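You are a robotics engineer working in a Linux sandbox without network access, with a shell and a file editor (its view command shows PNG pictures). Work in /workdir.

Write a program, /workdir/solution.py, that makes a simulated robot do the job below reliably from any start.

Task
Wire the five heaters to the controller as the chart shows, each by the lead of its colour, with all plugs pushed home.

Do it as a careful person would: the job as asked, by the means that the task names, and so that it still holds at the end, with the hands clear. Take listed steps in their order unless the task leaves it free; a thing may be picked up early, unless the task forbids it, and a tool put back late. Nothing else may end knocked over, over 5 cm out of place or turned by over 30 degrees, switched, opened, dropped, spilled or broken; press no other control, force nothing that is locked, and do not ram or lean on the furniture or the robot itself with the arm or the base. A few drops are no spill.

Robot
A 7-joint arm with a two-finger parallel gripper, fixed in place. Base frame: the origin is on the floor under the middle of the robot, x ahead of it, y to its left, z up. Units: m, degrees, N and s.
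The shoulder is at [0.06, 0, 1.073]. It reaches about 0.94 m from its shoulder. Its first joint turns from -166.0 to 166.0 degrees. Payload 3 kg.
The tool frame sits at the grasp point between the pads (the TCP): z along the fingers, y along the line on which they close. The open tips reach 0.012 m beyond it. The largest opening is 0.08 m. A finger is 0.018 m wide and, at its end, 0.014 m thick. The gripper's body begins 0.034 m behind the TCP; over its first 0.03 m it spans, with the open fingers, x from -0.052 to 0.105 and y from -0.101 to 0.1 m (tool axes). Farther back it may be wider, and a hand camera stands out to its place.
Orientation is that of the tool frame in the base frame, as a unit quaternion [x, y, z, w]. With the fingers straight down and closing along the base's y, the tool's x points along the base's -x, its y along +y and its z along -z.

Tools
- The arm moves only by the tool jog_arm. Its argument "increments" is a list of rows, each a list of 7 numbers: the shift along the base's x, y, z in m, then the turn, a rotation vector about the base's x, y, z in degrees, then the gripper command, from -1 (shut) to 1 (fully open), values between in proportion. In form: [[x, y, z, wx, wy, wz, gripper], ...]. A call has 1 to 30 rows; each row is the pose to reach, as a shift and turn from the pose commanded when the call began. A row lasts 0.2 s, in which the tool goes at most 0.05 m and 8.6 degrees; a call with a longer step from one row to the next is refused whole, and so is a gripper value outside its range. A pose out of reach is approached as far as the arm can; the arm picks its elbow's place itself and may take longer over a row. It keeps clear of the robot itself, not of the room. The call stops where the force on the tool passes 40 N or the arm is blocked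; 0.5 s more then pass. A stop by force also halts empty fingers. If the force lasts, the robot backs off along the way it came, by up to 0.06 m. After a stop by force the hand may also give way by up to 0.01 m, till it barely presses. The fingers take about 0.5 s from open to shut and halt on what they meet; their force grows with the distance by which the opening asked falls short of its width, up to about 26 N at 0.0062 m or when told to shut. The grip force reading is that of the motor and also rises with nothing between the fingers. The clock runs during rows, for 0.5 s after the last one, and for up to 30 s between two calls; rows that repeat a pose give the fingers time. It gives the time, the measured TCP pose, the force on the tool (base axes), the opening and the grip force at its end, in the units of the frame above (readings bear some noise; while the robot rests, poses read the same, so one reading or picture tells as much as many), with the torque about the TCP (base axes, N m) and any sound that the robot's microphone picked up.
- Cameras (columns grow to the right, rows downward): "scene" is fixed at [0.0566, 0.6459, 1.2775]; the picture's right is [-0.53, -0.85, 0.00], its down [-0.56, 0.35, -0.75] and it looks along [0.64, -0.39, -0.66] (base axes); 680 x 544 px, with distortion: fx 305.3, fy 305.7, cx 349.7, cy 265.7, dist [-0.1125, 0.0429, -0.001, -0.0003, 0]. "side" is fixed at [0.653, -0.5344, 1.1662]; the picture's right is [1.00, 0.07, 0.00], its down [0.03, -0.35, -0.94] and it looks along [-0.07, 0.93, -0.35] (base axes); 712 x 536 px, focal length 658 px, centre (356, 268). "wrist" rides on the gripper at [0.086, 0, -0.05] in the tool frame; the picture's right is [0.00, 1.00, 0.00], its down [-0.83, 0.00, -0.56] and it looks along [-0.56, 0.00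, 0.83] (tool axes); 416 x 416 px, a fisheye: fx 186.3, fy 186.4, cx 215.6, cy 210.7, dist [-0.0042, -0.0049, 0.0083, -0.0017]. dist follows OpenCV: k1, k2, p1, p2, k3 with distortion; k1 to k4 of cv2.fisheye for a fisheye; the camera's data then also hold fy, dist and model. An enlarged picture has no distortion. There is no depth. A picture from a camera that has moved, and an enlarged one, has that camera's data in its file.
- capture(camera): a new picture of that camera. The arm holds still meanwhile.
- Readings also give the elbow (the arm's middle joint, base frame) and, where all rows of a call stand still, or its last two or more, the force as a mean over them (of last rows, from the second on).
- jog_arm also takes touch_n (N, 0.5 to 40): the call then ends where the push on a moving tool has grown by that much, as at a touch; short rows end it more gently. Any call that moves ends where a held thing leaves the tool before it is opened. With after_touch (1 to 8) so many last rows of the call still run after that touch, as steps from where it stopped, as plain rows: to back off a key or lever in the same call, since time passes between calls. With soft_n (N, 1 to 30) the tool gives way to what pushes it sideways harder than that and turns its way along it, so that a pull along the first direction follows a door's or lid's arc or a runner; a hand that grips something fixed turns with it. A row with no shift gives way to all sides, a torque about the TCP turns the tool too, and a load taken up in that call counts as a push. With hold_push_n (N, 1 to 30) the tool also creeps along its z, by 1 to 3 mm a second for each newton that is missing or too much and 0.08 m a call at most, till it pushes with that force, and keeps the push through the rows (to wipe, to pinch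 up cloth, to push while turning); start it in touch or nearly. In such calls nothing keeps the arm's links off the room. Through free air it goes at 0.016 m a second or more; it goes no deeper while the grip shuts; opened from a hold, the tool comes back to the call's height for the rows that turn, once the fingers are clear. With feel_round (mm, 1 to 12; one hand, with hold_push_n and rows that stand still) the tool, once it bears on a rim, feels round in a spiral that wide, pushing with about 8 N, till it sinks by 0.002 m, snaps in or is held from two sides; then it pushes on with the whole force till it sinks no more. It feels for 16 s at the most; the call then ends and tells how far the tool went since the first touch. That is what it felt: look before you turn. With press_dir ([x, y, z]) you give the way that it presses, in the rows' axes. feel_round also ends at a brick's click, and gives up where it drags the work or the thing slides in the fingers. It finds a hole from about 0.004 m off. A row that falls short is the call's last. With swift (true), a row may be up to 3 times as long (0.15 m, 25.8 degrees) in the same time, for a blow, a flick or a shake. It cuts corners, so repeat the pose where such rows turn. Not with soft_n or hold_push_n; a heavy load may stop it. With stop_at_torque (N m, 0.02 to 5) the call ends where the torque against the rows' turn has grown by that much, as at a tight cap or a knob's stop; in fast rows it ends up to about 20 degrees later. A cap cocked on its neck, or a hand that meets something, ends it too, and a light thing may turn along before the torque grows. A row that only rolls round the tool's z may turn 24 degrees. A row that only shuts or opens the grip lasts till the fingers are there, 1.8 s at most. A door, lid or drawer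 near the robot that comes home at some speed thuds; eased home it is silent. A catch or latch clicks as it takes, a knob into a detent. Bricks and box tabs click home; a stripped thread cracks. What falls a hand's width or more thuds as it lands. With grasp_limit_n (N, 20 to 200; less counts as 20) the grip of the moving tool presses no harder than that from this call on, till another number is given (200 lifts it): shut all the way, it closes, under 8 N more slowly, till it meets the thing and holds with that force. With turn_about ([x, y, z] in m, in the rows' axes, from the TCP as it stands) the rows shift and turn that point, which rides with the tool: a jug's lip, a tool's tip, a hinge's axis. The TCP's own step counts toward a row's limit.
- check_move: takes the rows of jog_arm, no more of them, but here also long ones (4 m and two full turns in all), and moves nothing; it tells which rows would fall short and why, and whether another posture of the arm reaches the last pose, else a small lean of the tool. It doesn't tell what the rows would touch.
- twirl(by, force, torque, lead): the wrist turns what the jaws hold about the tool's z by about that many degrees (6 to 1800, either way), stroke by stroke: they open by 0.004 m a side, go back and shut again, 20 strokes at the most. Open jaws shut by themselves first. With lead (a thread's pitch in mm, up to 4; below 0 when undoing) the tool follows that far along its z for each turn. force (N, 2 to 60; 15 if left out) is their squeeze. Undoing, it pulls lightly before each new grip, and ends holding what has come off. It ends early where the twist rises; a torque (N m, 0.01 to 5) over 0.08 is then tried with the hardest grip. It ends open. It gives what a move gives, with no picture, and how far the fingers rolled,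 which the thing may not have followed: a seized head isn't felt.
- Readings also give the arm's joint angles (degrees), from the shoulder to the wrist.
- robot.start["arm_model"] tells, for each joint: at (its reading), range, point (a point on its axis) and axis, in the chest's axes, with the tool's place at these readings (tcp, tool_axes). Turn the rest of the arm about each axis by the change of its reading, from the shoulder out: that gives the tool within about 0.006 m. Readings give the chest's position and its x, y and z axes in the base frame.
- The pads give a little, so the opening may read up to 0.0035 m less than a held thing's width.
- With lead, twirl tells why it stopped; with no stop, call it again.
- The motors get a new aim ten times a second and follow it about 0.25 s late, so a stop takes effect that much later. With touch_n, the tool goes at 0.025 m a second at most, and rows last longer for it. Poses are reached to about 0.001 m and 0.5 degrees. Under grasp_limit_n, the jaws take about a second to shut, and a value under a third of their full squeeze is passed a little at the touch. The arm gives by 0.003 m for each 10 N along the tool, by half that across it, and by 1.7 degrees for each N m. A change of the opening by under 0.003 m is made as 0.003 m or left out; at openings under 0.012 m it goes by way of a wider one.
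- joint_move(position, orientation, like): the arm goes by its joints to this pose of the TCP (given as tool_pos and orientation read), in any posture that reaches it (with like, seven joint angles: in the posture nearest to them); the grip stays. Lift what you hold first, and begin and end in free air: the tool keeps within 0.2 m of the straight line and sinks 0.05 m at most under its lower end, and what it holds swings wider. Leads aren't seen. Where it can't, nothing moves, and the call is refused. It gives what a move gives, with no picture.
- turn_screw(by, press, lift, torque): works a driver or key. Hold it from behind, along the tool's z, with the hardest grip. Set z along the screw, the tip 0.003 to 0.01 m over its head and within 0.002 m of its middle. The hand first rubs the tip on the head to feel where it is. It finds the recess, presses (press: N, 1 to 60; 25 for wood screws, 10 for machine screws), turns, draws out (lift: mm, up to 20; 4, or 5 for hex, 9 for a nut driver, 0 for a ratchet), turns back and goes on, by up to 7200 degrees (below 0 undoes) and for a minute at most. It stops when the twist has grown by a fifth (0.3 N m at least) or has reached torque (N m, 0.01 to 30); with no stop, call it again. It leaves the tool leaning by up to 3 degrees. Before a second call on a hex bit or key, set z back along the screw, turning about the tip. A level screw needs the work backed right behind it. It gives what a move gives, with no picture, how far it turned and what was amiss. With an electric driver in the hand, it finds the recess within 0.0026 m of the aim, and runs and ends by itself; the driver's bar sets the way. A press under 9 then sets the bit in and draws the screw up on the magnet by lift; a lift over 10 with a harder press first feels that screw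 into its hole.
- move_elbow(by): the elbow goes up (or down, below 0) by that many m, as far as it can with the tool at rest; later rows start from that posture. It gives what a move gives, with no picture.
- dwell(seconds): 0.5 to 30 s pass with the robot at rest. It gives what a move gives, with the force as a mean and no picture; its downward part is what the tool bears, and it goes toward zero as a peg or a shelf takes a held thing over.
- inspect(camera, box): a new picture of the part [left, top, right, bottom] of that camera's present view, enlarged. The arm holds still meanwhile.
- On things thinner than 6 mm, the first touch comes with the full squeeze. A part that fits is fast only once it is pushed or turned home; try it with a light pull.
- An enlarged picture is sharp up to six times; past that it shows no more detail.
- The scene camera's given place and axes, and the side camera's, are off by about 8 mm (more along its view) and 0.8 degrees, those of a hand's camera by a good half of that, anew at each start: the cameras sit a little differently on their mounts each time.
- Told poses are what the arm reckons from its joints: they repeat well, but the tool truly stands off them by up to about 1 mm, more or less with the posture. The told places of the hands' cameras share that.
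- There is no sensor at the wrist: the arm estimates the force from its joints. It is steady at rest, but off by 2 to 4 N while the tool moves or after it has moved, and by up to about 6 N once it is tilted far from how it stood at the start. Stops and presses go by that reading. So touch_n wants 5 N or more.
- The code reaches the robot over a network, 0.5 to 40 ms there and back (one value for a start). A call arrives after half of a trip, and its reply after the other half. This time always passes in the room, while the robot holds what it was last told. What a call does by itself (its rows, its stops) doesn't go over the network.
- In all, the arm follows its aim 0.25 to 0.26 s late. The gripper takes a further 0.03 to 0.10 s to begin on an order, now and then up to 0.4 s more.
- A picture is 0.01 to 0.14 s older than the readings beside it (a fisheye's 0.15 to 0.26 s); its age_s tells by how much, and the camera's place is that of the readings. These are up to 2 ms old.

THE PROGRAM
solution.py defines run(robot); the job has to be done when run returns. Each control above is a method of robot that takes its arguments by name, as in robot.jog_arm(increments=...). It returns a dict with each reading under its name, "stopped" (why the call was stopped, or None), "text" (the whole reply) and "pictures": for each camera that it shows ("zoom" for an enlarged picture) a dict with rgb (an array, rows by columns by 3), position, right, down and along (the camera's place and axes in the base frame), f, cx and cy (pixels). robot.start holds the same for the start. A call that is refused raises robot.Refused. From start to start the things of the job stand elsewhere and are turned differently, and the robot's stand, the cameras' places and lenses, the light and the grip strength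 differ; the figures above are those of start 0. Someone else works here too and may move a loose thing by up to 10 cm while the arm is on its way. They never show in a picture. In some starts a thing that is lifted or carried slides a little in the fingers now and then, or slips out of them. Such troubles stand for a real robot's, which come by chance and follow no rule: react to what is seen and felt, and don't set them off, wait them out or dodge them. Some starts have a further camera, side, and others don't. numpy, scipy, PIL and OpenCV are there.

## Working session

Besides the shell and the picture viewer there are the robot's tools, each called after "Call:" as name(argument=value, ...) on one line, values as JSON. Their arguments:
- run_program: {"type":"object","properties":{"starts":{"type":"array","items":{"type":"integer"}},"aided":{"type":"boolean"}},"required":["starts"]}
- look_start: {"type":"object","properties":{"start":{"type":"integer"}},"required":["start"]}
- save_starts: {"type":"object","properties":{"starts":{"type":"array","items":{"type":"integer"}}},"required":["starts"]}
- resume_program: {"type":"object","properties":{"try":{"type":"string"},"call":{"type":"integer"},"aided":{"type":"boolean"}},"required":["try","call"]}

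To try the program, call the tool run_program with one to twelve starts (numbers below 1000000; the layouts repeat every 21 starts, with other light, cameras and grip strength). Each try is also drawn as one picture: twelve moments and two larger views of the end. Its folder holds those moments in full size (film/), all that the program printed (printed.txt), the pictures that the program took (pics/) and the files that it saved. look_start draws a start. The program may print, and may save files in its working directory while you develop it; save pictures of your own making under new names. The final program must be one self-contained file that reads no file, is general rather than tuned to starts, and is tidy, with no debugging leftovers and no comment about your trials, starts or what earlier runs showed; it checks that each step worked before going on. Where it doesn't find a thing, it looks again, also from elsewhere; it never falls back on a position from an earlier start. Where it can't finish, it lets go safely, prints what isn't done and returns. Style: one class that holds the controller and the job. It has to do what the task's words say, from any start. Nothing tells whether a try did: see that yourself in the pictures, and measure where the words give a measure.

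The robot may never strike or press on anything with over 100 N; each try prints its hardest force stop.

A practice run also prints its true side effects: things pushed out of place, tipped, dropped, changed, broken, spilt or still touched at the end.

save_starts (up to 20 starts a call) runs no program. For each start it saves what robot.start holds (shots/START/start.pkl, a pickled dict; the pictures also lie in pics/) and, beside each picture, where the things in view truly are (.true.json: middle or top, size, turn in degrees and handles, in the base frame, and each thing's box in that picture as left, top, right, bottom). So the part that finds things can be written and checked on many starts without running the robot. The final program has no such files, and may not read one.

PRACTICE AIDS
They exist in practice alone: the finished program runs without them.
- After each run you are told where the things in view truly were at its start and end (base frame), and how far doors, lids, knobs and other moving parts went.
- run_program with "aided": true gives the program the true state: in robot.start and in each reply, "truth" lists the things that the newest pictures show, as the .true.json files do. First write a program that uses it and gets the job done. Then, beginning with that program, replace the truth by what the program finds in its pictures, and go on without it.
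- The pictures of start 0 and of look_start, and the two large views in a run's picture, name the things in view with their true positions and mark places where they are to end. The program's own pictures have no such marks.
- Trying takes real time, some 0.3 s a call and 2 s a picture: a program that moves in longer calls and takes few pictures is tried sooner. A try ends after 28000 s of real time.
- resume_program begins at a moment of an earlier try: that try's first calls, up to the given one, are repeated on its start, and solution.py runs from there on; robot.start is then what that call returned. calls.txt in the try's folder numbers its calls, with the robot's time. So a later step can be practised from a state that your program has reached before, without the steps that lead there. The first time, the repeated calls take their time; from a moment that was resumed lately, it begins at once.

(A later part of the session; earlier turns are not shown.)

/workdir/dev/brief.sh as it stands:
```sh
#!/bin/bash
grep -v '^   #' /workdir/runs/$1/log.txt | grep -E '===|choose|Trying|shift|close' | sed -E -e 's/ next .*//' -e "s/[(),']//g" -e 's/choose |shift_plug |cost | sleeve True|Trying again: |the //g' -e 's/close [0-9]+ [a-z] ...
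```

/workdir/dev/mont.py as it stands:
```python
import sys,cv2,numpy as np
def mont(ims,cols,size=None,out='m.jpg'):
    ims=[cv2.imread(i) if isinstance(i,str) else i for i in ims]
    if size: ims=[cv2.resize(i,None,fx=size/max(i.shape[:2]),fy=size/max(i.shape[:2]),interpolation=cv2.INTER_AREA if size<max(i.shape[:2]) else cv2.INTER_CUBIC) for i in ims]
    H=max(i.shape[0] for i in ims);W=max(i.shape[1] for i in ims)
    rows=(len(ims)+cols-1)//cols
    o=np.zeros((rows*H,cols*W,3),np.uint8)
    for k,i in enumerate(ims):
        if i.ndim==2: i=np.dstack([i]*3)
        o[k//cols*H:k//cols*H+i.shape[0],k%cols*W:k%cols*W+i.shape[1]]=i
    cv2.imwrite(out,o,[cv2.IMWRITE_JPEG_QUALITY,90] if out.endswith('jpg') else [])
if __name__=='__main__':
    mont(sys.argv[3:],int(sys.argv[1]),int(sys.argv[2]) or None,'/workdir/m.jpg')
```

Call:
run_program(starts=[84,89,90,92,93,95,96,98,99,100,101,102])

```text
start 84: the program ran to its end; ended at 726 s after 414 calls; force stops 0; side effects: none; picture: runs/032_start84/film.png
truly, at the start (base frame, m): red lead middle [0.465, 0.365, 0.733]; red plug middle [0.253, 0.568, 0.737], turned -134.0 degrees; red plug middle [0.68, 0.164, 0.737], turned 47.0 degrees; yellow lead middle [0.551, 0.434, 0.733]; yellow plug middle [0.318, 0.611, 0.737], turned -128.0 degrees; yellow plug middle [0.795, 0.272, 0.737], turned 52.0 degrees; blue lead middle [0.554, 0.222, 0.733]; blue plug middle [0.34, 0.424, 0.737], turned 48.0 degrees; blue plug middle [0.768, 0.021, 0.737], turned 49.0 degrees; green lead middle [0.656, 0.336, 0.733]; green plug middle [0.455, 0.547, 0.737], turned 51.0 degrees; green plug middle [0.862, 0.131, 0.737], turned -136.0 degrees; black lead middle [0.585, 0.289, 0.733]; black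 plug middle [0.371, 0.491, 0.737], turned -134.0 degrees; black plug middle [0.801, 0.09, 0.737], turned 47.0 degrees
truly, at the end (base frame, m): red lead middle [0.522, 0.39, 0.742]; red plug middle [0.478, 0.612, 0.766], turned 130.0 degrees; red plug middle [0.742, 0.349, 0.76], turned 138.0 degrees; yellow lead middle [0.558, 0.377, 0.741]; yellow plug middle [0.513, 0.577, 0.766], turned 136.0 degrees; yellow plug middle [0.783, 0.307, 0.76], turned 136.0 degrees; blue lead middle [0.521, 0.355, 0.743]; blue plug middle [0.549, 0.542, 0.766], turned -43.0 degrees; blue plug middle [0.701, 0.39, 0.76], turned -49.0 degrees; green lead middle [0.64, 0.305, 0.742]; green plug middle [0.584, 0.506, 0.766], turned -44.0 degrees; green plug middle [0.865, 0.225, 0.76], turned -45.0 degrees; black lead middle [0.611, 0.281, 0.742]; black plug middle [0.619, 0.471, 0.766], turned 133.0 degrees; black plug middle [0.824, 0.266, 0.76], turned -45.0 degrees
real 1935 cpu 56 seated 10 ['112:L-yel1', '163:L-gre0', '361:L-gre1']

start 89: the program ran to its end; ended at 777 s after 433 calls; force stops 0; side effects: none; picture: runs/032_start89/film.png
truly, at the start (base frame, m): red lead middle [0.433, 0.299, 0.733]; red plug middle [0.234, 0.515, 0.737], turned -138.0 degrees; red plug middle [0.635, 0.085, 0.737], turned 43.0 degrees; yellow lead middle [0.516, 0.291, 0.733]; yellow plug middle [0.306, 0.497, 0.737], turned -136.0 degrees; yellow plug middle [0.726, 0.085, 0.737], turned 100.0 degrees; blue lead middle [0.494, 0.179, 0.733]; blue plug middle [0.263, 0.359, 0.737], turned 51.0 degrees; blue plug middle [0.714, -0.011, 0.737], turned -134.0 degrees; green lead middle [0.606, 0.321, 0.733]; green plug middle [0.396, 0.526, 0.737],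 turned 46.0 degrees; green plug middle [0.814, 0.113, 0.737], turned -135.0 degrees; black lead middle [0.405, 0.258, 0.733]; black plug middle [0.208, 0.475, 0.737], turned -137.0 degrees; black plug middle [0.612, 0.053, 0.737], turned 56.0 degrees; scrap tray middle [0.035, 0.611, 0.745], turned -45.0 degrees
truly, at the end (base frame, m): red lead middle [0.452, 0.32, 0.744]; red plug middle [0.407, 0.542, 0.766], turned -45.0 degrees; red plug middle [0.671, 0.278, 0.76], turned 137.0 degrees; yellow lead middle [0.497, 0.287, 0.741]; yellow plug middle [0.443, 0.506, 0.766], turned 129.0 degrees; yellow plug middle [0.712, 0.237, 0.76], turned -47.0 degrees; blue lead middle [0.501, 0.268, 0.746]; blue plug middle [0.478, 0.471, 0.766], turned -45.0 degrees; blue plug middle [0.63, 0.319, 0.76], turned -46.0 degrees; green lead middle [0.564, 0.23, 0.742]; green plug middle [0.513, 0.436, 0.766], turned -43.0 degrees; green plug middle [0.794, 0.155, 0.76], turned -47.0 degrees; black lead middle [0.544, 0.205, 0.743]; black plug middle [0.549, 0.4, 0.766], turned 134.0 degrees; black plug middle [0.753, 0.196, 0.76], turned 140.0 degrees
real 1981 cpu 56 seated 10 ['142:L-gre0', '298:L-yel1', '350:L-gre1']

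start 90: the program ran to its end; ended at 831 s after 459 calls; force stops 0; side effects: none; picture: runs/032_start90/film.png
truly, at the start (base frame, m): red lead middle [0.522, 0.175, 0.733]; red plug middle [0.313, 0.382, 0.737], turned -131.0 degrees; red plug middle [0.733, -0.029, 0.737], turned 46.0 degrees; yellow lead middle [0.467, 0.247, 0.733]; yellow plug middle [0.225, 0.413, 0.737], turned -129.0 degrees; yellow plug middle [0.71, 0.081, 0.737], turned -128.0 degrees; blue lead middle [0.571, 0.077, 0.733]; blue plug middle [0.358, 0.28, 0.737], turned 48.0 degrees; blue plug middle [0.784, -0.126, 0.737], turned 49.0 degrees; green lead middle [0.584, 0.293, 0.733]; green plug middle [0.365, 0.489, 0.737], turned 48.0 degrees; green plug middle [0.801, 0.095, 0.737], turned -133.0 degrees; black lead middle [0.629, 0.177, 0.733]; black plug middle [0.397, 0.356, 0.737], turned -128.0 degrees; black plug middle [0.864, 0.0, 0.737], turned 53.0 degrees; scrap tray middle [0.106, 0.54, 0.745], turned -45.0 degrees
truly, at the end (base frame, m): red lead middle [0.526, 0.246, 0.743]; red plug middle [0.478, 0.471, 0.766], turned -43.0 degrees; red plug middle [0.742, 0.207, 0.76], turned 147.0 degrees; yellow lead middle [0.556, 0.22, 0.744]; yellow plug middle [0.513, 0.436, 0.766], turned -46.0 degrees; yellow plug middle [0.783, 0.166, 0.76], turned -45.0 degrees; blue lead middle [0.519, 0.215, 0.744]; blue plug middle [0.549, 0.4, 0.766], turned -43.0 degrees; blue plug middle [0.701, 0.248, 0.76], turned 137.0 degrees; green lead middle [0.634, 0.153, 0.744]; green plug middle [0.584, 0.365, 0.766], turned -43.0 degrees; green plug middle [0.865, 0.084, 0.76], turned -45.0 degrees; black lead middle [0.614, 0.146, 0.74]; black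 plug middle [0.619, 0.33, 0.766], turned 134.0 degrees; black plug middle [0.824, 0.125, 0.76], turned -45.0 degrees
real 2146 cpu 70 seated 10 ['139:L-gre0', '190:L-gre1', '272:L-yel0', '293:L-yel0', '375:L-bla1']

start 92: the program ran to its end; ended at 811 s after 442 calls; force stops 0; side effects: none; picture: runs/032_start92/film.png
truly, at the start (base frame, m): red lead middle [0.68, 0.206, 0.733]; red plug middle [0.494, 0.435, 0.737], turned -141.0 degrees; red plug middle [0.871, -0.017, 0.737], turned 40.0 degrees; yellow lead middle [0.519, 0.339, 0.733]; yellow plug middle [0.344, 0.574, 0.737], turned -144.0 degrees; yellow plug middle [0.695, 0.103, 0.737], turned 64.0 degrees; blue lead middle [0.432, 0.257, 0.733]; blue plug middle [0.239, 0.478, 0.737], turned 42.0 degrees; blue plug middle [0.625, 0.036, 0.737], turned -139.0 degrees; green lead middle [0.569, 0.318, 0.733]; green plug middle [0.341, 0.503, 0.737], turned 50.0 degrees; green plug middle [0.789, 0.124, 0.737], turned -134.0 degrees; black lead middle [0.472, 0.215, 0.733]; black plug middle [0.249, 0.402, 0.737], turned -134.0 degrees; black plug middle [0.702, 0.034, 0.737], turned 51.0 degrees
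truly, at the end (base frame, m): red lead middle [0.519, 0.278, 0.745]; red plug middle [0.443, 0.506, 0.766], turned -45.0 degrees; red plug middle [0.706, 0.242, 0.76], turned 136.0 degrees; yellow lead middle [0.522, 0.27, 0.743]; yellow plug middle [0.478, 0.471, 0.766], turned -44.0 degrees; yellow plug middle [0.747, 0.202, 0.76], turned -48.0 degrees; blue lead middle [0.484, 0.249, 0.744]; blue plug middle [0.513, 0.436, 0.766], turned -44.0 degrees; blue plug middle [0.665, 0.283, 0.76], turned -47.0 degrees; green lead middle [0.597, 0.202, 0.747]; green plug middle [0.549, 0.4, 0.766], turned -44.0 degrees; green plug middle [0.829, 0.119, 0.76], turned -45.0 degrees; black lead middle [0.571, 0.183, 0.742]; black plug middle [0.584, 0.365, 0.766], turned 78.0 degrees; black plug middle [0.788, 0.161, 0.76], turned -45.0 degrees
real 2175 cpu 66 seated 10 ['142:L-red0', '164:L-gre0', '246:L-gre1', '358:L-yel0']

start 93: the program ran to its end; ended at 798 s after 444 calls; force stops 0; side effects: none; picture: runs/032_start93/film.png
truly, at the start (base frame, m): red lead middle [0.483, 0.422, 0.735]; red plug middle [0.244, 0.592, 0.737], turned -124.0 degrees; red plug middle [0.731, 0.267, 0.737], turned 58.0 degrees; yellow lead middle [0.526, 0.384, 0.733]; yellow plug middle [0.32, 0.591, 0.737], turned -126.0 degrees; yellow plug middle [0.721, 0.166, 0.737], turned 44.0 degrees; blue lead middle [0.437, 0.267, 0.733]; blue plug middle [0.223, 0.466, 0.737], turned 49.0 degrees; blue plug middle [0.601, 0.032, 0.737], turned -160.0 degrees; green lead middle [0.649, 0.305, 0.733]; green plug middle [0.448, 0.519, 0.737], turned 43.0 degrees; green plug middle [0.846, 0.088, 0.737], turned -138.0 degrees; black lead middle [0.532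, 0.233, 0.733]; black plug middle [0.34, 0.455, 0.737], turned -140.0 degrees; black plug middle [0.726, 0.011, 0.737], turned 41.0 degrees
truly, at the end (base frame, m): red lead middle [0.483, 0.358, 0.742]; red plug middle [0.443, 0.577, 0.766], turned -41.0 degrees; red plug middle [0.706, 0.313, 0.76], turned -48.0 degrees; yellow lead middle [0.521, 0.33, 0.741]; yellow plug middle [0.478, 0.542, 0.766], turned -30.0 degrees; yellow plug middle [0.747, 0.272, 0.76], turned -46.0 degrees; blue lead middle [0.485, 0.319, 0.743]; blue plug middle [0.513, 0.506, 0.766], turned -44.0 degrees; blue plug middle [0.665, 0.354, 0.76], turned -46.0 degrees; green lead middle [0.637, 0.274, 0.74]; green plug middle [0.549, 0.471, 0.766], turned -44.0 degrees; green plug middle [0.829, 0.19, 0.76], turned -46.0 degrees; black lead middle [0.579, 0.24, 0.743]; black plug middle [0.584, 0.436, 0.766], turned 134.0 degrees; black plug middle [0.788, 0.231, 0.76], turned -52.0 degrees
real 2014 cpu 60 seated 10 ['81:L-red1', '163:L-gre0', '307:L-yel1', '391:L-gre1']

start 95: the program ran to its end; ended at 966 s after 544 calls; force stops 0; side effects: none; picture: runs/032_start95/film.png
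truly, at the start (base frame, m): red lead middle [0.492, 0.206, 0.733]; red plug middle [0.285, 0.415, 0.737], turned -135.0 degrees; red plug middle [0.701, -0.001, 0.737], turned 44.0 degrees; yellow lead middle [0.592, 0.333, 0.733]; yellow plug middle [0.375, 0.531, 0.737], turned -134.0 degrees; yellow plug middle [0.796, 0.123, 0.737], turned 43.0 degrees; blue lead middle [0.548, 0.126, 0.733]; blue plug middle [0.334, 0.328, 0.737], turned -134.0 degrees; blue plug middle [0.764, -0.074, 0.737], turned 47.0 degrees; green lead middle [0.638, 0.233, 0.733]; green plug middle [0.438, 0.449, 0.737], turned 43.0 degrees; green plug middle [0.834, 0.015, 0.737], turned -138.0 degrees; black lead middle [0.541, 0.281, 0.733]; black plug middle [0.366, 0.517, 0.737], turned -142.0 degrees; black plug middle [0.716, 0.045, 0.737], turned 37.0 degrees
truly, at the end (base frame, m): red lead middle [0.49, 0.283, 0.742]; red plug middle [0.443, 0.506, 0.766], turned -24.0 degrees; red plug middle [0.706, 0.243, 0.76], turned -53.0 degrees; yellow lead middle [0.519, 0.269, 0.741]; yellow plug middle [0.478, 0.471, 0.766], turned -33.0 degrees; yellow plug middle [0.747, 0.201, 0.76], turned 136.0 degrees; blue lead middle [0.489, 0.247, 0.747]; blue plug middle [0.513, 0.436, 0.766], turned -45.0 degrees; blue plug middle [0.665, 0.283, 0.76], turned 137.0 degrees; green lead middle [0.648, 0.218, 0.74]; green plug middle [0.548, 0.4, 0.766], turned -46.0 degrees; green plug middle [0.829, 0.119, 0.76], turned -45.0 degrees; black lead middle [0.583, 0.2, 0.742]; black plug middle [0.584, 0.365, 0.766], turned -45.0 degrees; black plug middle [0.788, 0.16, 0.76], turned -52.0 degrees
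real 2381 cpu 85 seated 10 ['110:L-bla0', '120:fingers did not take hold', '135:L-bla0', '140:lead was caught or lost on way', '153:L-yel1', '234:L-bla0', '240:fingers did not take hold', '253:L-gre1', '304:L-bla0', '312:fingers did not take hold', '326:L-yel0', '347:L-bla0', '400:L-gre0']

start 96: the program ran to its end; ended at 723 s after 405 calls; force stops 0; side effects: none; picture: runs/032_start96/film.png
truly, at the start (base frame, m): red lead middle [0.476, 0.289, 0.733]; red plug middle [0.268, 0.497, 0.737], turned -135.0 degrees; red plug middle [0.686, 0.084, 0.737], turned 46.0 degrees; yellow lead middle [0.499, 0.371, 0.733]; yellow plug middle [0.288, 0.574, 0.738], turned -145.0 degrees; yellow plug middle [0.707, 0.164, 0.738], turned -139.0 degrees; blue lead middle [0.478, 0.214, 0.733]; blue plug middle [0.265, 0.417, 0.737], turned 48.0 degrees; blue plug middle [0.691, 0.011, 0.737], turned 49.0 degrees; green lead middle [0.626, 0.355, 0.733]; green plug middle [0.413, 0.558, 0.737], turned 46.0 degrees; green plug middle [0.836, 0.15, 0.737], turned -134.0 degrees; black lead middle [0.629, 0.264, 0.733]; black plug middle [0.393, 0.425, 0.737], turned -129.0 degrees; black plug middle [0.845, 0.077, 0.737], turned 54.0 degrees
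truly, at the end (base frame, m): red lead middle [0.489, 0.354, 0.742]; red plug middle [0.442, 0.577, 0.766], turned 127.0 degrees; red plug middle [0.706, 0.313, 0.76], turned 137.0 degrees; yellow lead middle [0.523, 0.329, 0.741]; yellow plug middle [0.478, 0.542, 0.766], turned -43.0 degrees; yellow plug middle [0.747, 0.272, 0.76], turned 141.0 degrees; blue lead middle [0.48, 0.324, 0.743]; blue plug middle [0.513, 0.506, 0.766], turned -46.0 degrees; blue plug middle [0.665, 0.354, 0.76], turned -51.0 degrees; green lead middle [0.6, 0.269, 0.742]; green plug middle [0.549, 0.471, 0.766], turned -45.0 degrees; green plug middle [0.829, 0.19, 0.76], turned -45.0 degrees; black lead middle [0.652, 0.247, 0.744]; black plug middle [0.584, 0.436, 0.766], turned 134.0 degrees; black plug middle [0.788, 0.231, 0.76], turned 135.0 degrees
real 1975 cpu 53 seated 10 ['177:L-gre0', '321:L-gre1']

start 98: the program ran to its end; ended at 1183 s after 839 calls; force stops 34, the hardest at 72 N; side effects: none; picture: runs/032_start98/film.png
truly, at the start (base frame, m): red lead middle [0.509, 0.176, 0.733]; red plug middle [0.304, 0.386, 0.737], turned -136.0 degrees; red plug middle [0.717, -0.032, 0.737], turned 45.0 degrees; yellow lead middle [0.623, 0.281, 0.733]; yellow plug middle [0.402, 0.474, 0.737], turned -135.0 degrees; yellow plug middle [0.846, 0.089, 0.737], turned -140.0 degrees; blue lead middle [0.565, 0.07, 0.733]; blue plug middle [0.348, 0.268, 0.737], turned 49.0 degrees; blue plug middle [0.782, -0.129, 0.737], turned 50.0 degrees; green lead middle [0.721, 0.157, 0.733]; green plug middle [0.52, 0.372, 0.742], turned 58.0 degrees; green plug middle [0.926, -0.053, 0.737], turned -137.0 degrees; black lead middle [0.677, 0.112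, 0.733]; black plug middle [0.462, 0.313, 0.737], turned -133.0 degrees; black plug middle [0.894, -0.087, 0.737], turned 48.0 degrees
truly, at the end (base frame, m): red lead middle [0.56, 0.215, 0.743]; red plug middle [0.513, 0.436, 0.766], turned -41.0 degrees; red plug middle [0.777, 0.172, 0.76], turned 135.0 degrees; yellow lead middle [0.615, 0.186, 0.74]; yellow plug middle [0.549, 0.4, 0.766], turned -44.0 degrees; yellow plug middle [0.818, 0.131, 0.76], turned -46.0 degrees; blue lead middle [0.552, 0.183, 0.75]; blue plug middle [0.584, 0.364, 0.766], turned 121.0 degrees; blue plug middle [0.736, 0.213, 0.76], turned 136.0 degrees; green lead middle [0.688, 0.124, 0.743]; green plug middle [0.619, 0.329, 0.766], turned -44.0 degrees; green plug middle [0.783, -0.111, 0.738], turned 176.0 degrees; black lead middle [0.741, 0.134, 0.775]; black plug middle [0.655, 0.294, 0.766], turned -44.0 degrees; black plug middle [0.827, 0.032, 0.738], turned 152.0 degrees; scrap tray middle [0.141, 0.505, 0.745], turned -45.0 degrees
^^
  File "solution.py", line 1378, in wire
    raise Trouble("too many attempts failed")
<run_path>.Trouble: too many attempts failed

real 3131 cpu 90 seated 8 ['111:L-yel1', '193:L-gre0', '307:L-yel0', '417:C-gre1', '422:fingers did not take hold', '464:C-gre1', '484:L-gre1', '494:arm was stopped in row 5: force o', '496:arm was stopped in row 3: force o', '498:arm was stopped in row 3: force o', '500:arm was stopped in row 3: force o', '502:arm was stopped in row 3: force o', '504:arm was stopped in row 2: force o', '506:arm was stopped in row 3: force o', '508:arm was stopped in row 3: force o', '510:arm was stopped in row 3: force o', '512:arm was stopped in row 2: force o', '514:arm was stopped in row 3: force o', '516:arm was stopped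 in row 3: force o', '518:arm was stopped in row 3: force o', '520:arm was stopped in row 2: force o', '522:arm was stopped in row 3: force o', '524:arm was stopped in row 3: force o', '529:arm was stopped in row 3: force o', '531:arm was stopped in row 3: force o', '533:arm was stopped in row 3: force o', '535:arm was stopped in row 3: force o', '537:arm was stopped in row 3: force o', '539:arm was stopped in row 3: force o', '541:arm was stopped in row 3: force o', '543:arm was stopped in row 3: force o', '548:arm was stopped in row 3: force o', '550:arm was stopped in row 3: force o', '552:arm was stopped in row 3: force o', '554:arm was stopped in row 3: force o', '559:arm was stopped in row 3: force o', '561:arm was stopped in row 3: force o', '563:arm was stopped in row 3: force o', '565:arm was stopped in row 4: force o', '567:arm was stopped in row 3: force o', '569:arm was stopped in row 2: force o', '605:L-gre1', '621:no lead can be taken', '628:no lead can be taken', '635:no lead can be taken', '643:no lead can be taken', '651:no lead can be taken', '659:no lead can be taken', '667:no lead can be taken', '674:no lead can be taken', '682:no lead can be taken', '690:no lead can be taken', '698:no lead can be taken', '705:no lead can be taken', '713:no lead can be taken', '721:no lead can be taken', '728:no lead can be taken', '736:no lead can be taken', '744:no lead can be taken', '752:no lead can be taken', '759:no lead can be taken', '767:no lead can be taken', '775:no lead can be taken', '783:no lead can be taken', '791:no lead can be taken', '798:no lead can be taken', '806:no lead can be taken', '814:no lead can be taken', '821:no lead can be taken', '829:no lead can be taken', '837:no lead can be taken']

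start 99: the program ran to its end; ended at 836 s after 474 calls; force stops 0; side effects: none; picture: runs/032_start99/film.png
truly, at the start (base frame, m): red lead middle [0.443, 0.457, 0.733]; red plug middle [0.272, 0.696, 0.737], turned -144.0 degrees; red plug middle [0.616, 0.22, 0.737], turned 36.0 degrees; yellow lead middle [0.552, 0.481, 0.733]; yellow plug middle [0.346, 0.69, 0.737], turned -135.0 degrees; yellow plug middle [0.721, 0.248, 0.738], turned 4.0 degrees; blue lead middle [0.509, 0.257, 0.733]; blue plug middle [0.303, 0.467, 0.737], turned 46.0 degrees; blue plug middle [0.714, 0.047, 0.737], turned 47.0 degrees; green lead middle [0.665, 0.385, 0.733]; green plug middle [0.476, 0.607, 0.737], turned 41.0 degrees; green plug middle [0.855, 0.164, 0.737], turned -140.0 degrees; black lead middle [0.607, 0.336, 0.733]; black plug middle [0.456, 0.581, 0.741], turned 36.0 degrees; black plug middle [0.811, 0.124, 0.737], turned -134.0 degrees
truly, at the end (base frame, m): red lead middle [0.482, 0.431, 0.741]; red plug middle [0.443, 0.648, 0.766], turned -41.0 degrees; red plug middle [0.706, 0.384, 0.76], turned 137.0 degrees; yellow lead middle [0.521, 0.42, 0.74]; yellow plug middle [0.478, 0.612, 0.766], turned -43.0 degrees; yellow plug middle [0.747, 0.343, 0.76], turned -45.0 degrees; blue lead middle [0.486, 0.389, 0.743]; blue plug middle [0.513, 0.577, 0.766], turned -44.0 degrees; blue plug middle [0.665, 0.425, 0.76], turned -46.0 degrees; green lead middle [0.607, 0.33, 0.741]; green plug middle [0.549, 0.542, 0.766], turned -44.0 degrees; green plug middle [0.829, 0.261, 0.76], turned -46.0 degrees; black lead middle [0.584, 0.335, 0.743]; black plug middle [0.584, 0.506, 0.766], turned -43.0 degrees; black plug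 middle [0.788, 0.302, 0.76], turned -46.0 degrees
real 2215 cpu 66 seated 10 ['122:L-bla0', '174:L-gre0', '255:L-yel1', '337:L-yel0', '421:L-gre1']

start 100: the program ran to its end; ended at 957 s after 543 calls; force stops 0; side effects: none; picture: runs/032_start100/film.png
truly, at the start (base frame, m): red lead middle [0.442, 0.422, 0.733]; red plug middle [0.244, 0.636, 0.737], turned 37.0 degrees; red plug middle [0.647, 0.214, 0.737], turned 43.0 degrees; yellow lead middle [0.541, 0.469, 0.735]; yellow plug middle [0.382, 0.715, 0.737], turned 35.0 degrees; yellow plug middle [0.652, 0.203, 0.753], turned 90.0 degrees; blue lead middle [0.433, 0.416, 0.733]; blue plug middle [0.277, 0.665, 0.737], turned 36.0 degrees; blue plug middle [0.593, 0.169, 0.737], turned 35.0 degrees; green lead middle [0.549, 0.506, 0.733]; green plug middle [0.337, 0.708, 0.737], turned 38.0 degrees; green plug middle [0.756, 0.301, 0.737], turned -132.0 degrees; black lead middle [0.57, 0.379, 0.733]; black plug middle [0.391, 0.608, 0.737], turned -152.0 degrees; black plug middle [0.79, 0.186, 0.737], turned 54.0 degrees
truly, at the end (base frame, m): red lead middle [0.491, 0.422, 0.746]; red plug middle [0.443, 0.648, 0.766], turned -44.0 degrees; red plug middle [0.706, 0.384, 0.76], turned 136.0 degrees; yellow lead middle [0.534, 0.391, 0.743]; yellow plug middle [0.478, 0.612, 0.766], turned -39.0 degrees; yellow plug middle [0.747, 0.343, 0.76], turned 135.0 degrees; blue lead middle [0.485, 0.391, 0.743]; blue plug middle [0.513, 0.577, 0.766], turned -44.0 degrees; blue plug middle [0.665, 0.425, 0.76], turned -47.0 degrees; green lead middle [0.6, 0.337, 0.744]; green plug middle [0.549, 0.542, 0.766], turned 135.0 degrees; green plug middle [0.829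, 0.261, 0.76], turned -44.0 degrees; black lead middle [0.575, 0.337, 0.742]; black plug middle [0.584, 0.506, 0.766], turned 134.0 degrees; black plug middle [0.788, 0.302, 0.76], turned -45.0 degrees
real 2527 cpu 84 seated 10 ['83:L-bla0', '135:L-gre1', '141:lead was caught or lost on way', '157:L-red1', '243:L-gre0', '327:L-yel0', '377:green plug is not where it was seen', '417:C-gre1', '437:L-gre1', '459:L-bla1']

start 101: the program ran to its end; ended at 749 s after 428 calls; force stops 0; side effects: none; picture: runs/032_start101/film.png
truly, at the start (base frame, m): red lead middle [0.492, 0.277, 0.733]; red plug middle [0.285, 0.486, 0.737], turned -135.0 degrees; red plug middle [0.701, 0.07, 0.737], turned 45.0 degrees; yellow lead middle [0.454, 0.393, 0.733]; yellow plug middle [0.238, 0.592, 0.737], turned -134.0 degrees; yellow plug middle [0.672, 0.196, 0.737], turned -140.0 degrees; blue lead middle [0.482, 0.205, 0.733]; blue plug middle [0.277, 0.416, 0.737], turned 45.0 degrees; blue plug middle [0.687, -0.006, 0.737], turned 47.0 degrees; green lead middle [0.646, 0.307, 0.733]; green plug middle [0.454, 0.531, 0.737], turned 41.0 degrees; green plug middle [0.831, 0.079, 0.737], turned -141.0 degrees; black lead middle [0.606, 0.3, 0.734]; black plug middle [0.361, 0.462, 0.737], turned 48.0 degrees; black plug middle [0.85, 0.137, 0.737], turned -128.0 degrees
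truly, at the end (base frame, m): red lead middle [0.491, 0.352, 0.743]; red plug middle [0.442, 0.577, 0.766], turned -47.0 degrees; red plug middle [0.706, 0.313, 0.76], turned 136.0 degrees; yellow lead middle [0.526, 0.319, 0.741]; yellow plug middle [0.478, 0.542, 0.766], turned -43.0 degrees; yellow plug middle [0.747, 0.272, 0.76], turned -45.0 degrees; blue lead middle [0.481, 0.324, 0.743]; blue plug middle [0.513, 0.506, 0.766], turned 132.0 degrees; blue plug middle [0.665, 0.354, 0.76], turned 137.0 degrees; green lead middle [0.646, 0.273, 0.74]; green plug middle [0.549, 0.471, 0.766], turned -45.0 degrees; green plug middle [0.83, 0.19, 0.76], turned -45.0 degrees; black lead middle [0.601, 0.27, 0.743]; black plug middle [0.584, 0.436, 0.766], turned -44.0 degrees; black plug middle [0.789, 0.231, 0.76], turned -45.0 degrees
real 2070 cpu 58 seated 10 ['170:L-gre0', '322:L-bla1', '375:L-gre1']

start 102: the program ran to its end; ended at 1949 s after 1091 calls; force stops 37, the hardest at 63 N; side effects: blue lead is still touched; picture: runs/032_start102/film.png
truly, at the start (base frame, m): red lead middle [0.502, 0.184, 0.733]; red plug middle [0.269, 0.354, 0.737], turned 48.0 degrees; red plug middle [0.706, -0.017, 0.737], turned -137.0 degrees; yellow lead middle [0.576, 0.251, 0.733]; yellow plug middle [0.34, 0.42, 0.737], turned -132.0 degrees; yellow plug middle [0.826, 0.106, 0.737], turned -121.0 degrees; blue lead middle [0.58, 0.089, 0.733]; blue plug middle [0.375, 0.291, 0.737], turned -124.0 degrees; blue plug middle [0.789, -0.114, 0.737], turned 47.0 degrees; green lead middle [0.702, 0.155, 0.733]; green plug middle [0.536, 0.394, 0.737], turned 39.0 degrees; green plug middle [0.893, -0.064, 0.737], turned -137.0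 degrees; black lead middle [0.607, 0.211, 0.733]; black plug middle [0.433, 0.445, 0.737], turned -131.0 degrees; black plug middle [0.783, -0.024, 0.737], turned 37.0 degrees
truly, at the end (base frame, m): red lead middle [0.578, 0.202, 0.749]; red plug middle [0.513, 0.435, 0.766], turned -45.0 degrees; red plug middle [0.777, 0.172, 0.76], turned 137.0 degrees; yellow lead middle [0.593, 0.193, 0.741]; yellow plug middle [0.549, 0.4, 0.766], turned -33.0 degrees; yellow plug middle [0.818, 0.131, 0.76], turned -45.0 degrees; blue lead middle [0.544, 0.225, 0.845]; blue plug middle [0.522, 0.29, 0.745], turned 139.0 degrees; blue plug middle [0.734, 0.211, 0.76], turned -43.0 degrees; green lead middle [0.661, 0.167, 0.761]; green plug middle [0.619, 0.329, 0.766], turned 135.0 degrees; green plug middle [0.821, -0.046, 0.738], turned 25.0 degrees; black lead middle [0.556, 0.261, 0.744]; black plug middle [0.429, 0.221, 0.738], turned 111.0 degrees; black plug middle [0.655, 0.294, 0.766], turned 135.0 degrees
g is not where it was seen', '128:black plug is not where it was seen', '140:there is no grip on black plug', '180:C-bla1', '186:fingers did not take hold', '197:C-gre0', '220:L-gre0', '222:something is under fingers', '236:L-gre0', '238:something is under fingers', '250:B-bla1', '268:C-gre0', '411:C-bla1', '417:lead was caught or lost on way', '432:L-yel1', '485:B-gre1', '506:B-gre1', '527:B-gre1', '549:B-gre1', '570:black plug is not where it was seen', '584:B-gre1', '606:B-gre1', '627:black plug is not where it was seen', '642:B-gre1', '663:black plug is not where it was seen', '674:C-gre1', '695:black plug is not where it was seen', '703:no lead can be taken', '716:B-gre1', '737:black plug is not where it was seen', '749:black plug is not where it was seen',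 '761:black plug is not where it was seen', '773:black plug is not where it was seen', '782:C-gre1', '804:B-gre1', '824:black plug is not where it was seen', '836:B-gre1', '863:lead was caught or lost on way', '878:black plug is not where it was seen', '891:black plug is not where it was seen', '904:black plug is not where it was seen', '917:B-gre1', '938:black plug is not where it was seen', '950:black plug is not where it was seen', '962:black plug is not where it was seen', '974:black plug is not where it was seen', '988:B-bla1', '998:arm was stopped in row 3: force o', '1016:arm was stopped in row 2: force ', '1019:arm was stopped in row 2: force ', '1022:arm was stopped in row 2: force ', '1025:arm was stopped in row 2: force ', '1028:arm was stopped in row 2: force ', '1031:arm was stopped in row 2: force ', '1033:arm was stopped in row 2: force ', '1035:arm was stopped in row 2: force ', '1037:arm was stopped in row 2: force ', '1039:arm was stopped in row 2: force ', '1041:arm was stopped in row 2: force ', '1043:arm was stopped in row 2: force ', '1045:arm was stopped in row 2: force ', '1047:arm was stopped in row 2: force ', '1049:arm was stopped in row 2: force ', '1051:arm was stopped in row 2: force ', '1053:arm was stopped in row 2: force ', '1055:arm was stopped in row 2: force ', '1057:arm was stopped in row 2: force ', '1059:arm was stopped in row 2: force ', '1061:arm was stopped in row 2: force ', '1063:arm was stopped in row 2: force ', '1065:arm was stopped in row 2: force ', '1067:arm was stopped in row 2: force ', '1069:arm was stopped in row 2: force ', '1071:arm was stopped in row 2: force ', '1073:arm was stopped in row 2: force ', '1075:arm was stopped in row 2: force ']
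```

```bash
cd /workdir; dev/brief.sh 032_start98 | sed -n 8,22p; sed -n '/^shift 484/,/#500 /p' runs/032_start98/log.txt | cut -c1-260
```

```text
232 | plug_in blue 0 barrel 0.12 |  [-146.3 -239. 7.5] yaw 89.9 pitch -0.0 sup [0.86 0.91] 
267 | plug_in black 1 barrel 0.12 |  [ 524.9 -107. 7.5] yaw -95.9 pitch -0.0 sup [0.85 0.84] 
296 | yellow 0 lengthwise 0.81 |  [-151.3 -53.9 7.5] yaw 92.1 pitch 0.0 sup [0.99 0.62] | -> [-151 -135 7] 92 
316 | plug_in yellow 0 barrel 0.12 |  [-152.3 -133.6 7.5] yaw 94.4 pitch -0.0 sup [0.77 0.72] 
346 | plug_in red 0 barrel 0.12 |  [-195.3 -189.9 7.5] yaw 89.9 pitch -0.0 sup [0.84 0.74] 
377 | green 1 cable 8.0 | -> [328 -115 7] -73 | fingers did not take hold. 
423 | green 1 cable 8.86 | -> [410 -105 7] -65 
473 | green 1 lengthwise 1.45 |  [378. -64.3 7.5] yaw -76.2 pitch 0.0 sup [0.87 0.72] | -> [418 -135 7] -76 
493 | arm was stopped in row 5: force on tool passed its limit at 52 N readings are from after s 
495 | arm was stopped in row 3: force on tool passed its limit at 46 N readings are from after s 
497 | arm was stopped in row 3: force on tool passed its limit at 47 N readings are from after s 
499 | arm was stopped in row 3: force on tool passed its limit at 59 N readings are from after s 
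501 | arm was stopped in row 3: force on tool passed its limit at 46 N readings are from after s 
503 | arm was stopped in row 2: force on tool passed its limit at 58 N readings are from after s 
505 | arm was stopped in row 3: force on tool passed its limit at 57 N readings are from after s 
shift 484 green1 [378, -64, 8] -76 lengthwise 1.85 -> green1 [418, -135, 7] -76
   #485 t762.2 d[1.2, -2.1, -40.8] w[0, 0, -1]  p[379.0, -66.2, 48.1] F[1, 2, 2] g0.0419 q[2, 58, 2, 74, 4, 46, -59] 
   #486 t763.7 d[-0.7, 0.5, -19.8] w[0, 0, 0] {'touch_n': 6} p[378.2, -65.4, 29.0] F[1, 0, 0] g0.0419 q[2, 60, 2, 72, 4, 45, -58] 
   #487 t765.2 d[0.1, -0.3, -4.7] w[0, 0, 0] {'touch_n': 6} p[378.2, -65.5, 24.5] F[1, 0, 3] g0.0419 q[2, 61, 2, 72, 4, 44, -58] 
   #488 t766.5 d[0.0, 0.0, 0.0] w[0, 0, 0]  p[378.0, -65.3, 25.5] F[1, 0, 4] g0.031 q[2, 60, 2, 73, 4, 44, -58] 
   #489 t769.2 d[0.0, 0.0, 52.5] w[0, 0, 0] {'touch_n': 14} p[378.3, -66.3, 76.0] F[-3, -1, 2] g0.031 q[2, 54, 2, 76, 4, 47, -58] 
   #490 t772.9 d[39.9, -70.0, 0.0] w[0, 0, 0] {'touch_n': 14} p[418.1, -135.0, 75.7] F[-3, 3, 0] g0.031 q[-4, 50, 2, 83, 4, 44, -64] 
   #491 t776.3 d[0.0, 0.0, -51.2] w[0, 0, 0] {'touch_n': 6} p[417.7, -136.0, 25.6] F[0, 1, 1] g0.031 q[-4, 56, 2, 81, 4, 40, -65] ["stopped in row 13: the force on the tool changed by as much as was asked; the commanded pose now lies on the row's line, as far 
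   #492 t777.6 d[0.0, 0.0, 0.0] w[0, 0, 0]  p[417.7, -136.0, 25.5] F[0, 1, 1] g0.0419 q[-4, 56, 2, 81, 4, 40, -65] 
   #493 t780.2 d[0.0, 0.0, 52.5] w[0, 0, 0] {'touch_n': 9} p[417.3, -135.0, 77.5] F[-1, 3, -1] g0.0419 q[-4, 50, 2, 83, 4, 44, -64] 
=== look from call 493 seated 9
   #494 t782.6 d[49.7, -57.8, 157.0] w[-10, 8, -14]  p[435.1, -152.1, 149.2] F[-2, 10, -10] g0.08 q[-1, 45, -3, 79, 0, 56, -52] ['stops so far: 1, the hardest at 52 N', 'stopped in row 5: the force on the tool passed its limit at 52 N (the readings are from af
Trying again: the arm was stopped in row 5: the force on the tool passed its limit at 52 N (the readings are from after the stop); the commanded pose is now the measured one.
   #495 t783.5 d[0.0, 0.0, 10.8] w[0, 0, 0] {'touch_n': 9} p[434.0, -149.7, 155.2] F[-3, 11, -13] g0.08 q[-1, 45, -3, 79, 0, 57, -51] ['stops so far: 1, the hardest at 52 N']
=== look from call 495 seated 9
   #496 t784.5 d[33.0, -43.1, 79.3] w[-4, 4, -3]  p[433.0, -148.9, 160.3] F[-2, 11, -16] g0.08 q[0, 45, -4, 79, -1, 58, -48] ['stops so far: 2, the hardest at 52 N', 'stopped in row 3: the force on the tool passed its limit at 46 N (the readings are from after
Trying again: the arm was stopped in row 3: the force on the tool passed its limit at 46 N (the readings are from after the stop); the commanded pose is now the measured one.
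   #497 t785.2 d[0.0, 0.0, 1.0] w[0, 0, 0] {'touch_n': 9} p[432.7, -148.5, 160.5] F[-1, 12, -16] g0.08 q[0, 45, -4, 78, -1, 58, -48] ['stops so far: 2, the hardest at 52 N']
=== look from call 497 seated 9
   #498 t786.1 d[43.1, -0.9, 82.2] w[-11, 9, 18]  p[434.6, -139.3, 166.6] F[-1, 13, -17] g0.08 q[2, 47, -5, 73, -5, 63, -49] ['stops so far: 3, the hardest at 52 N', 'stopped in row 3: the force on the tool passed its limit at 47 N (the readings are from after
Trying again: the arm was stopped in row 3: the force on the tool passed its limit at 47 N (the readings are from after the stop); the commanded pose is now the measured one.
   #499 t787.0 d[0.0, 0.0, 1.0] w[0, 0, 0] {'touch_n': 9} p[434.1, -138.9, 166.4] F[-3, 13, -17] g0.08 q[2, 47, -5, 73, -5, 63, -50] ['stops so far: 3, the hardest at 52 N']
=== look from call 499 seated 9
   #500 t787.9 d[-1.3, -79.8, 56.4] w[7, -5, -26]  p[428.1, -154.6, 170.8] F[-1, 14, -17] g0.08 q[2, 43, -6, 81, -3, 58, -42] ['stops so far: 4, the hardest at 59 N', 'stopped in row 3: the force on the tool passed its limit at 59 N (the readings are from afte
```

View /workdir/runs/032_start98/film.png

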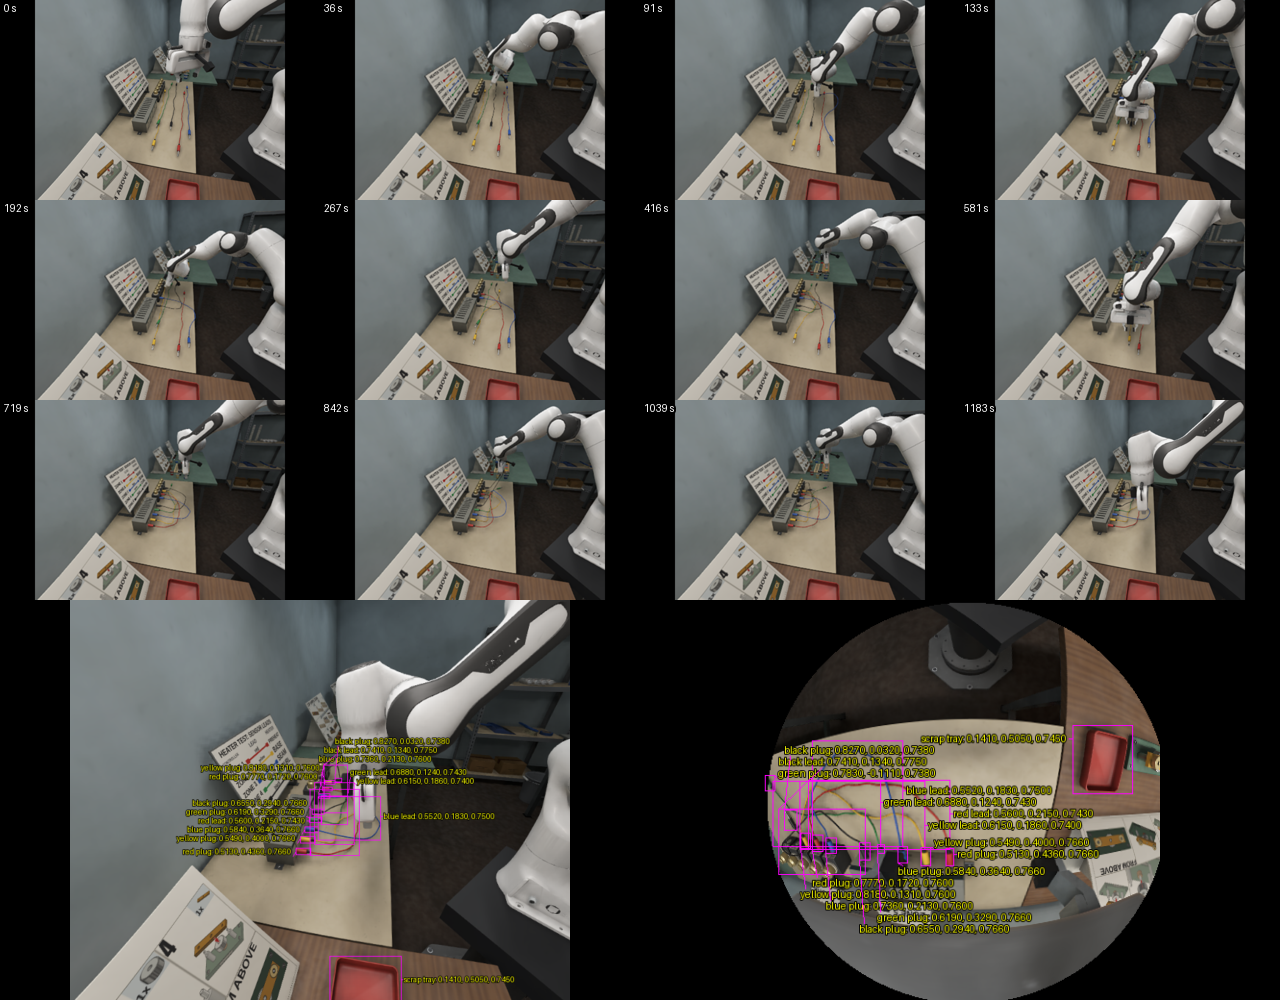

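```bash
cd /workdir; ls runs/032_start98/film runs/032_start98/pics | head -30 | tr '\n' ' '; ls runs/032_start98/pics | tail -100 | head -30 | tr '\n' ' '; cat dev/maps.py | head -20; sed -n '/=== look from call 563/,/=== look from call 628/p' runs/032_start98/log.txt | sed -E -e 's/q\[[^]]*\]//' -e "s/'stops so far[^']*',? ?//" | cut -c1-170
```

```text
runs/032_start98/film: 00_0s.png 01_36s.png 02_91s.png 03_133s.png 04_192s.png 05_267s.png 06_416s.png 07_581s.png 08_719s.png 09_842s.png 10_1039s.png 11_1183s.png  runs/032_start98/pics: 000_scene.json 000_scene.png 000_side.json 000_side.png 000_wrist.json 000_wrist.png 002_zoom.json 002_zoom.png 003_zoom.json 003_zoom.png 006_zoom.json 006_zoom.png 007_zoom.json 007_zoom.png 009_zoom.json 766_zoom.json 766_zoom.png 768_zoom.json 768_zoom.png 772_zoom.json 772_zoom.png 774_zoom.json 774_zoom.png 777_zoom.json 777_zoom.png 781_zoom.json 781_zoom.png 783_zoom.json 783_zoom.png 785_zoom.json 785_zoom.png 788_zoom.json 788_zoom.png 790_zoom.json 790_zoom.png 792_zoom.json 792_zoom.png 796_zoom.json 796_zoom.png 798_zoom.json 798_zoom.png 800_zoom.json 800_zoom.png 804_zoom.json 804_zoom.png import sys,cv2,re,numpy as np
from mont import mont
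run=sys.argv[1]; calls=[int(x) for x in re.findall(r'=== look from call (\d+)',open(f'/workdir/runs/{run}/log.txt').read())]
im=cv2.imread(f'/workdir/runs/{run}/maps.jpg'); H=258; W=im.shape[1]//2
want=[min(range(len(calls)),key=lambda k:abs(calls[k]-int(c))) for c in sys.argv[2:]]
mont([im[int(k//2*H):int(k//2*H+H),k%2*W:k%2*W+W] for k in want],2,None,'/workdir/m.jpg'); print(calls)
```

```bash
cd /workdir; grep -n "=== look" runs/032_start98/log.txt | sed -n 44,62p | tr '\n' ' '; awk '/#568 /,/#622 /' runs/032_start98/log.txt | sed -E -e 's/q\[[^]]*\]//' -e "s/'stops so far[^']*',? ?//" | cut -c1-150; ls runs/032_start98/pics | grep png | awk -F_ '$1>470 && $1<625' | tr '\n' ' '
```

```text
544:=== look from call 558 seated 9 548:=== look from call 560 seated 9 552:=== look from call 562 seated 9 556:=== look from call 564 seated 9 560:=== look from call 566 seated 9 564:=== look from call 568 seated 9 593:=== look from call 595 seated 8 611:=== look from call 614 seated 8 619:=== look from call 622 seated 8 626:=== look from call 629 seated 8 633:=== look from call 636 seated 8 641:=== look from call 644 seated 8 649:=== look from call 652 seated 8 657:=== look from call 660 seated 8 665:=== look from call 668 seated 8 672:=== look from call 675 seated 8 680:=== look from call 683 seated 8 688:=== look from call 691 seated 8 696:=== look from call 699 seated 8    #568 t851.5 d[0.0, 0.0, 1.0] w[0, 0, 0] {'touch_n': 9} p[411.5, -165.8, 188.2] F[-12, 11, -13] g0.08  []
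=== look from call 568 seated 9
   #569 t852.4 d[55.4, -26.9, 46.3] w[1, 2, 7]  p[412.0, -163.2, 186.4] F[-11, 7, -8] g0.08  ['heard: pop', 'stopped in row 2: the force on the tool p
Trying again: the arm was stopped in row 2: the force on the tool passed its limit at 53 N (the readings are from after the stop); the commanded pose 
   #570 t853.1 d[0.0, 0.0, 1.0] w[0, 0, 0] {'touch_n': 9} p[417.4, -167.4, 193.5] F[-3, 2, -1] g0.08  []
   #571 t855.0 d[-86.6, 117.4, -20.1] w[3, -1, 5]  p[332.3, -50.6, 174.3] F[0, 0, 2] g0.08  []
home 572 black at [388.9 -25.   30. ] yaw 0.0 pitch 0.0 sup [0.08] sleeve False -10.0
home 573 blue at [214.3 -14.4  29.9] yaw 0.1 pitch 0.0 sup [0.76] sleeve True 0.6
home 574 red at [272.5 -14.4  30. ] yaw 0.3 pitch 0.0 sup [0.9] sleeve True 0.5
home 575 yellow at [330.7 -14.6  30.1] yaw 0.0 pitch -0.0 sup [0.79] sleeve True 0.4
   #576 t857.7 d[58.6, 25.9, 2.3] w[-7, 7, 0]  p[371.3, -34.0, 175.7] F[0, 0, 1] g0.08  []
home 578 black at [385.4 -23.1  30. ] yaw 0.0 pitch 0.0 sup [0.17] sleeve True -8.2
   #579 t860.8 d[-100.4, 9.3, 0.8] w[-2, 2, 0]  p[270.3, -24.6, 176.8] F[0, 2, 0] g0.08  []
home 580 black at [384.7 -11.3  30. ] yaw 0.0 pitch -0.0 sup [0.13] sleeve True 3.7
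   #581 t863.8 d[-270.3, -26.5, 2.5] w[7, -7, 0]  p[-0.2, -51.3, 178.8] F[2, 1, 3] g0.08  []
home 582 black at [100.5 -20.1  35.9] yaw 0.8 pitch -0.0 sup [0.81] sleeve True -4.2
home 583 blue at [ -0.4 -15.7  36. ] yaw 0.0 pitch -0.0 sup [0.9] sleeve True 0.3
home 584 green at [ 49.6 -15.2  35.9] yaw 0.0 pitch -0.0 sup [0.75] sleeve True 0.8
home 585 red at [-100.5  -15.2   36. ] yaw 0.6 pitch -0.0 sup [0.79] sleeve True 0.7
home 586 yellow at [-50.6 -15.3  36. ] yaw -0.0 pitch -0.0 sup [0.87] sleeve True 0.6
   #587 t866.8 d[100.7, 8.2, -84.4] w[20, -20, 0]  p[100.3, -43.3, 94.2] F[-1, 2, 0] g0.0282  []
   #588 t868.1 d[0.2, 20.2, -25.8] w[0, 0, 0]  p[100.5, -22.7, 68.4] F[-1, -1, 2] g0.0282  []
   #589 t869.8 d[0.0, -0.4, -20.0] w[0, 0, 0] {'touch_n': 6} p[101.2, -23.5, 48.4] F[-1, -1, 3] g0.0282  []
   #590 t871.3 d[-0.7, 0.4, -4.0] w[0, 0, 0] {'touch_n': 6} p[100.1, -22.5, 44.7] F[1, 0, 3] g0.0282  []
   #591 t872.6 d[0.0, 0.0, 0.0] w[0, 0, 0]  p[98.7, -22.8, 44.2] F[-1, -1, 3] g0.0141  []
   #592 t875.6 d[-0.0, 17.8, 0.0] w[0, 0, 0] {'touch_n': 26, 'soft_n': 3} p[98.7, -16.8, 44.2] F[1, -3, 4] g0.0141  ["stopped in row 12: the force on 
push 592 -16.8 False
   #593 t876.9 d[0.0, 0.0, 0.0] w[0, 0, 0]  p[98.8, -16.7, 43.9] F[1, -1, 2] g0.0282  []
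   #594 t878.2 d[-0.0, -30.0, 45.0] w[0, 0, 0]  p[98.9, -46.8, 88.9] F[-1, 0, 2] g0.0282  []
   #595 t881.1 d[0.0, 0.0, 61.1] w[0, 0, 0] {'touch_n': 9} p[98.7, -47.0, 149.5] F[-2, 0, 2] g0.0282  []
=== look from call 595 seated 8
   #596 t883.9 d[-239.0, -145.7, 85.0] w[-23, 21, -2]  p[-139.8, -192.5, 234.7] F[0, 1, 0] g0.08  []
   #598 t886.6 d[303.2, -0.2, -0.2] w[0, 0, 0]  p[163.3, -193.3, 234.4] F[0, -2, 1] g0.08  []
   #600 t889.3 d[303.7, 0.6, 0.1] w[0, 0, 0]  p[466.3, -192.6, 234.5] F[1, 0, 1] g0.08  []
plugs green1 [443, -138, 7] -140 | black1 [392, -51, 7] -155
choose shift_plug green 1 lengthwise cost 1.8 next [('black', 1)]
   #603 t892.8 d[-24.8, 53.5, -145.2] w[5, -13, -50]  p[441.4, -138.5, 89.6] F[1, 1, 2] g0.0419  []
close 604 green at [ 443.3 -139.8    7.5] yaw -141.2 pitch 0.0 sup [0.83 0.88] sleeve True
shift 605 green1 [443, -140, 7] -141 lengthwise 1.71 -> green1 [463, -185, 7] -81
   #606 t896.1 d[0.7, -2.2, -41.3] w[0, 0, -1]  p[442.7, -141.5, 48.1] F[-1, 0, 1] g0.0419  []
   #607 t897.6 d[-0.6, 0.8, -19.8] w[0, 0, 0] {'touch_n': 6} p[442.0, -140.4, 27.9] F[0, 1, 2] g0.0419  []
   #608 t898.9 d[0.1, -0.3, -3.6] w[0, 0, 0] {'touch_n': 6} p[442.4, -139.9, 24.8] F[2, 1, 1] g0.0419  []
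   #609 t900.2 d[0.0, 0.0, 0.0] w[0, 0, 0]  p[442.2, -140.7, 25.3] F[2, 1, 2] g0.031  []
   #610 t902.8 d[0.0, 0.0, 52.7] w[0, 0, 0] {'touch_n': 14} p[441.7, -140.7, 77.4] F[0, 0, 1] g0.031  []
   #611 t905.3 d[21.3, -45.2, 0.0] w[0, 0, 60] {'touch_n': 14} p[463.2, -185.1, 77.3] F[-1, 0, 2] g0.031  []
   #612 t908.6 d[0.0, 0.0, -52.5] w[0, 0, 0] {'touch_n': 6} p[463.3, -185.6, 25.6] F[1, 1, 3] g0.031  []
   #613 t910.0 d[0.0, 0.0, 0.0] w[0, 0, 0]  p[463.3, -185.7, 24.7] F[-1, 0, 2] g0.0419  []
   #614 t912.6 d[0.0, 0.0, 53.3] w[0, 0, 0] {'touch_n': 9} p[462.9, -186.2, 77.9] F[1, 0, 2] g0.0419  []
=== look from call 614 seated 8
   #615 t914.5 d[4.1, -6.5, 156.6] w[-10, 8, -9]  p[466.7, -192.1, 235.2] F[2, 0, 1] g0.08  []
   #617 t917.3 d[-303.3, -0.7, -0.7] w[0, 0, 0]  p[163.8, -192.8, 233.9] F[1, 0, 0] g0.08  []
   #619 t920.0 d[-304.0, 0.1, 0.6] w[0, 0, 0]  p[-140.7, -193.4, 234.9] F[2, -1, 0] g0.08  []
unwind 621 [38.2, -5.2, 10.0, 140.3, 2.0, 52.6, 2.0] [-0.1405 -0.1934  0.235 ] 921.5
plugs green1 [470, -193, 7] -140 | black1 [406, -62, 7] -160
Trying again: no lead can be taken.
   #622 t923.0 d[0.0, 0.0, 1.0] w[0, 0, 0] {'touch_n': 9} p[-140.3, -193.1, 236.3] F[1, 0, 1] g0.08  []
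474_zoom.png 476_zoom.png 478_zoom.png 525_zoom.png 527_zoom.png 529_zoom.png 534_zoom.png 
```

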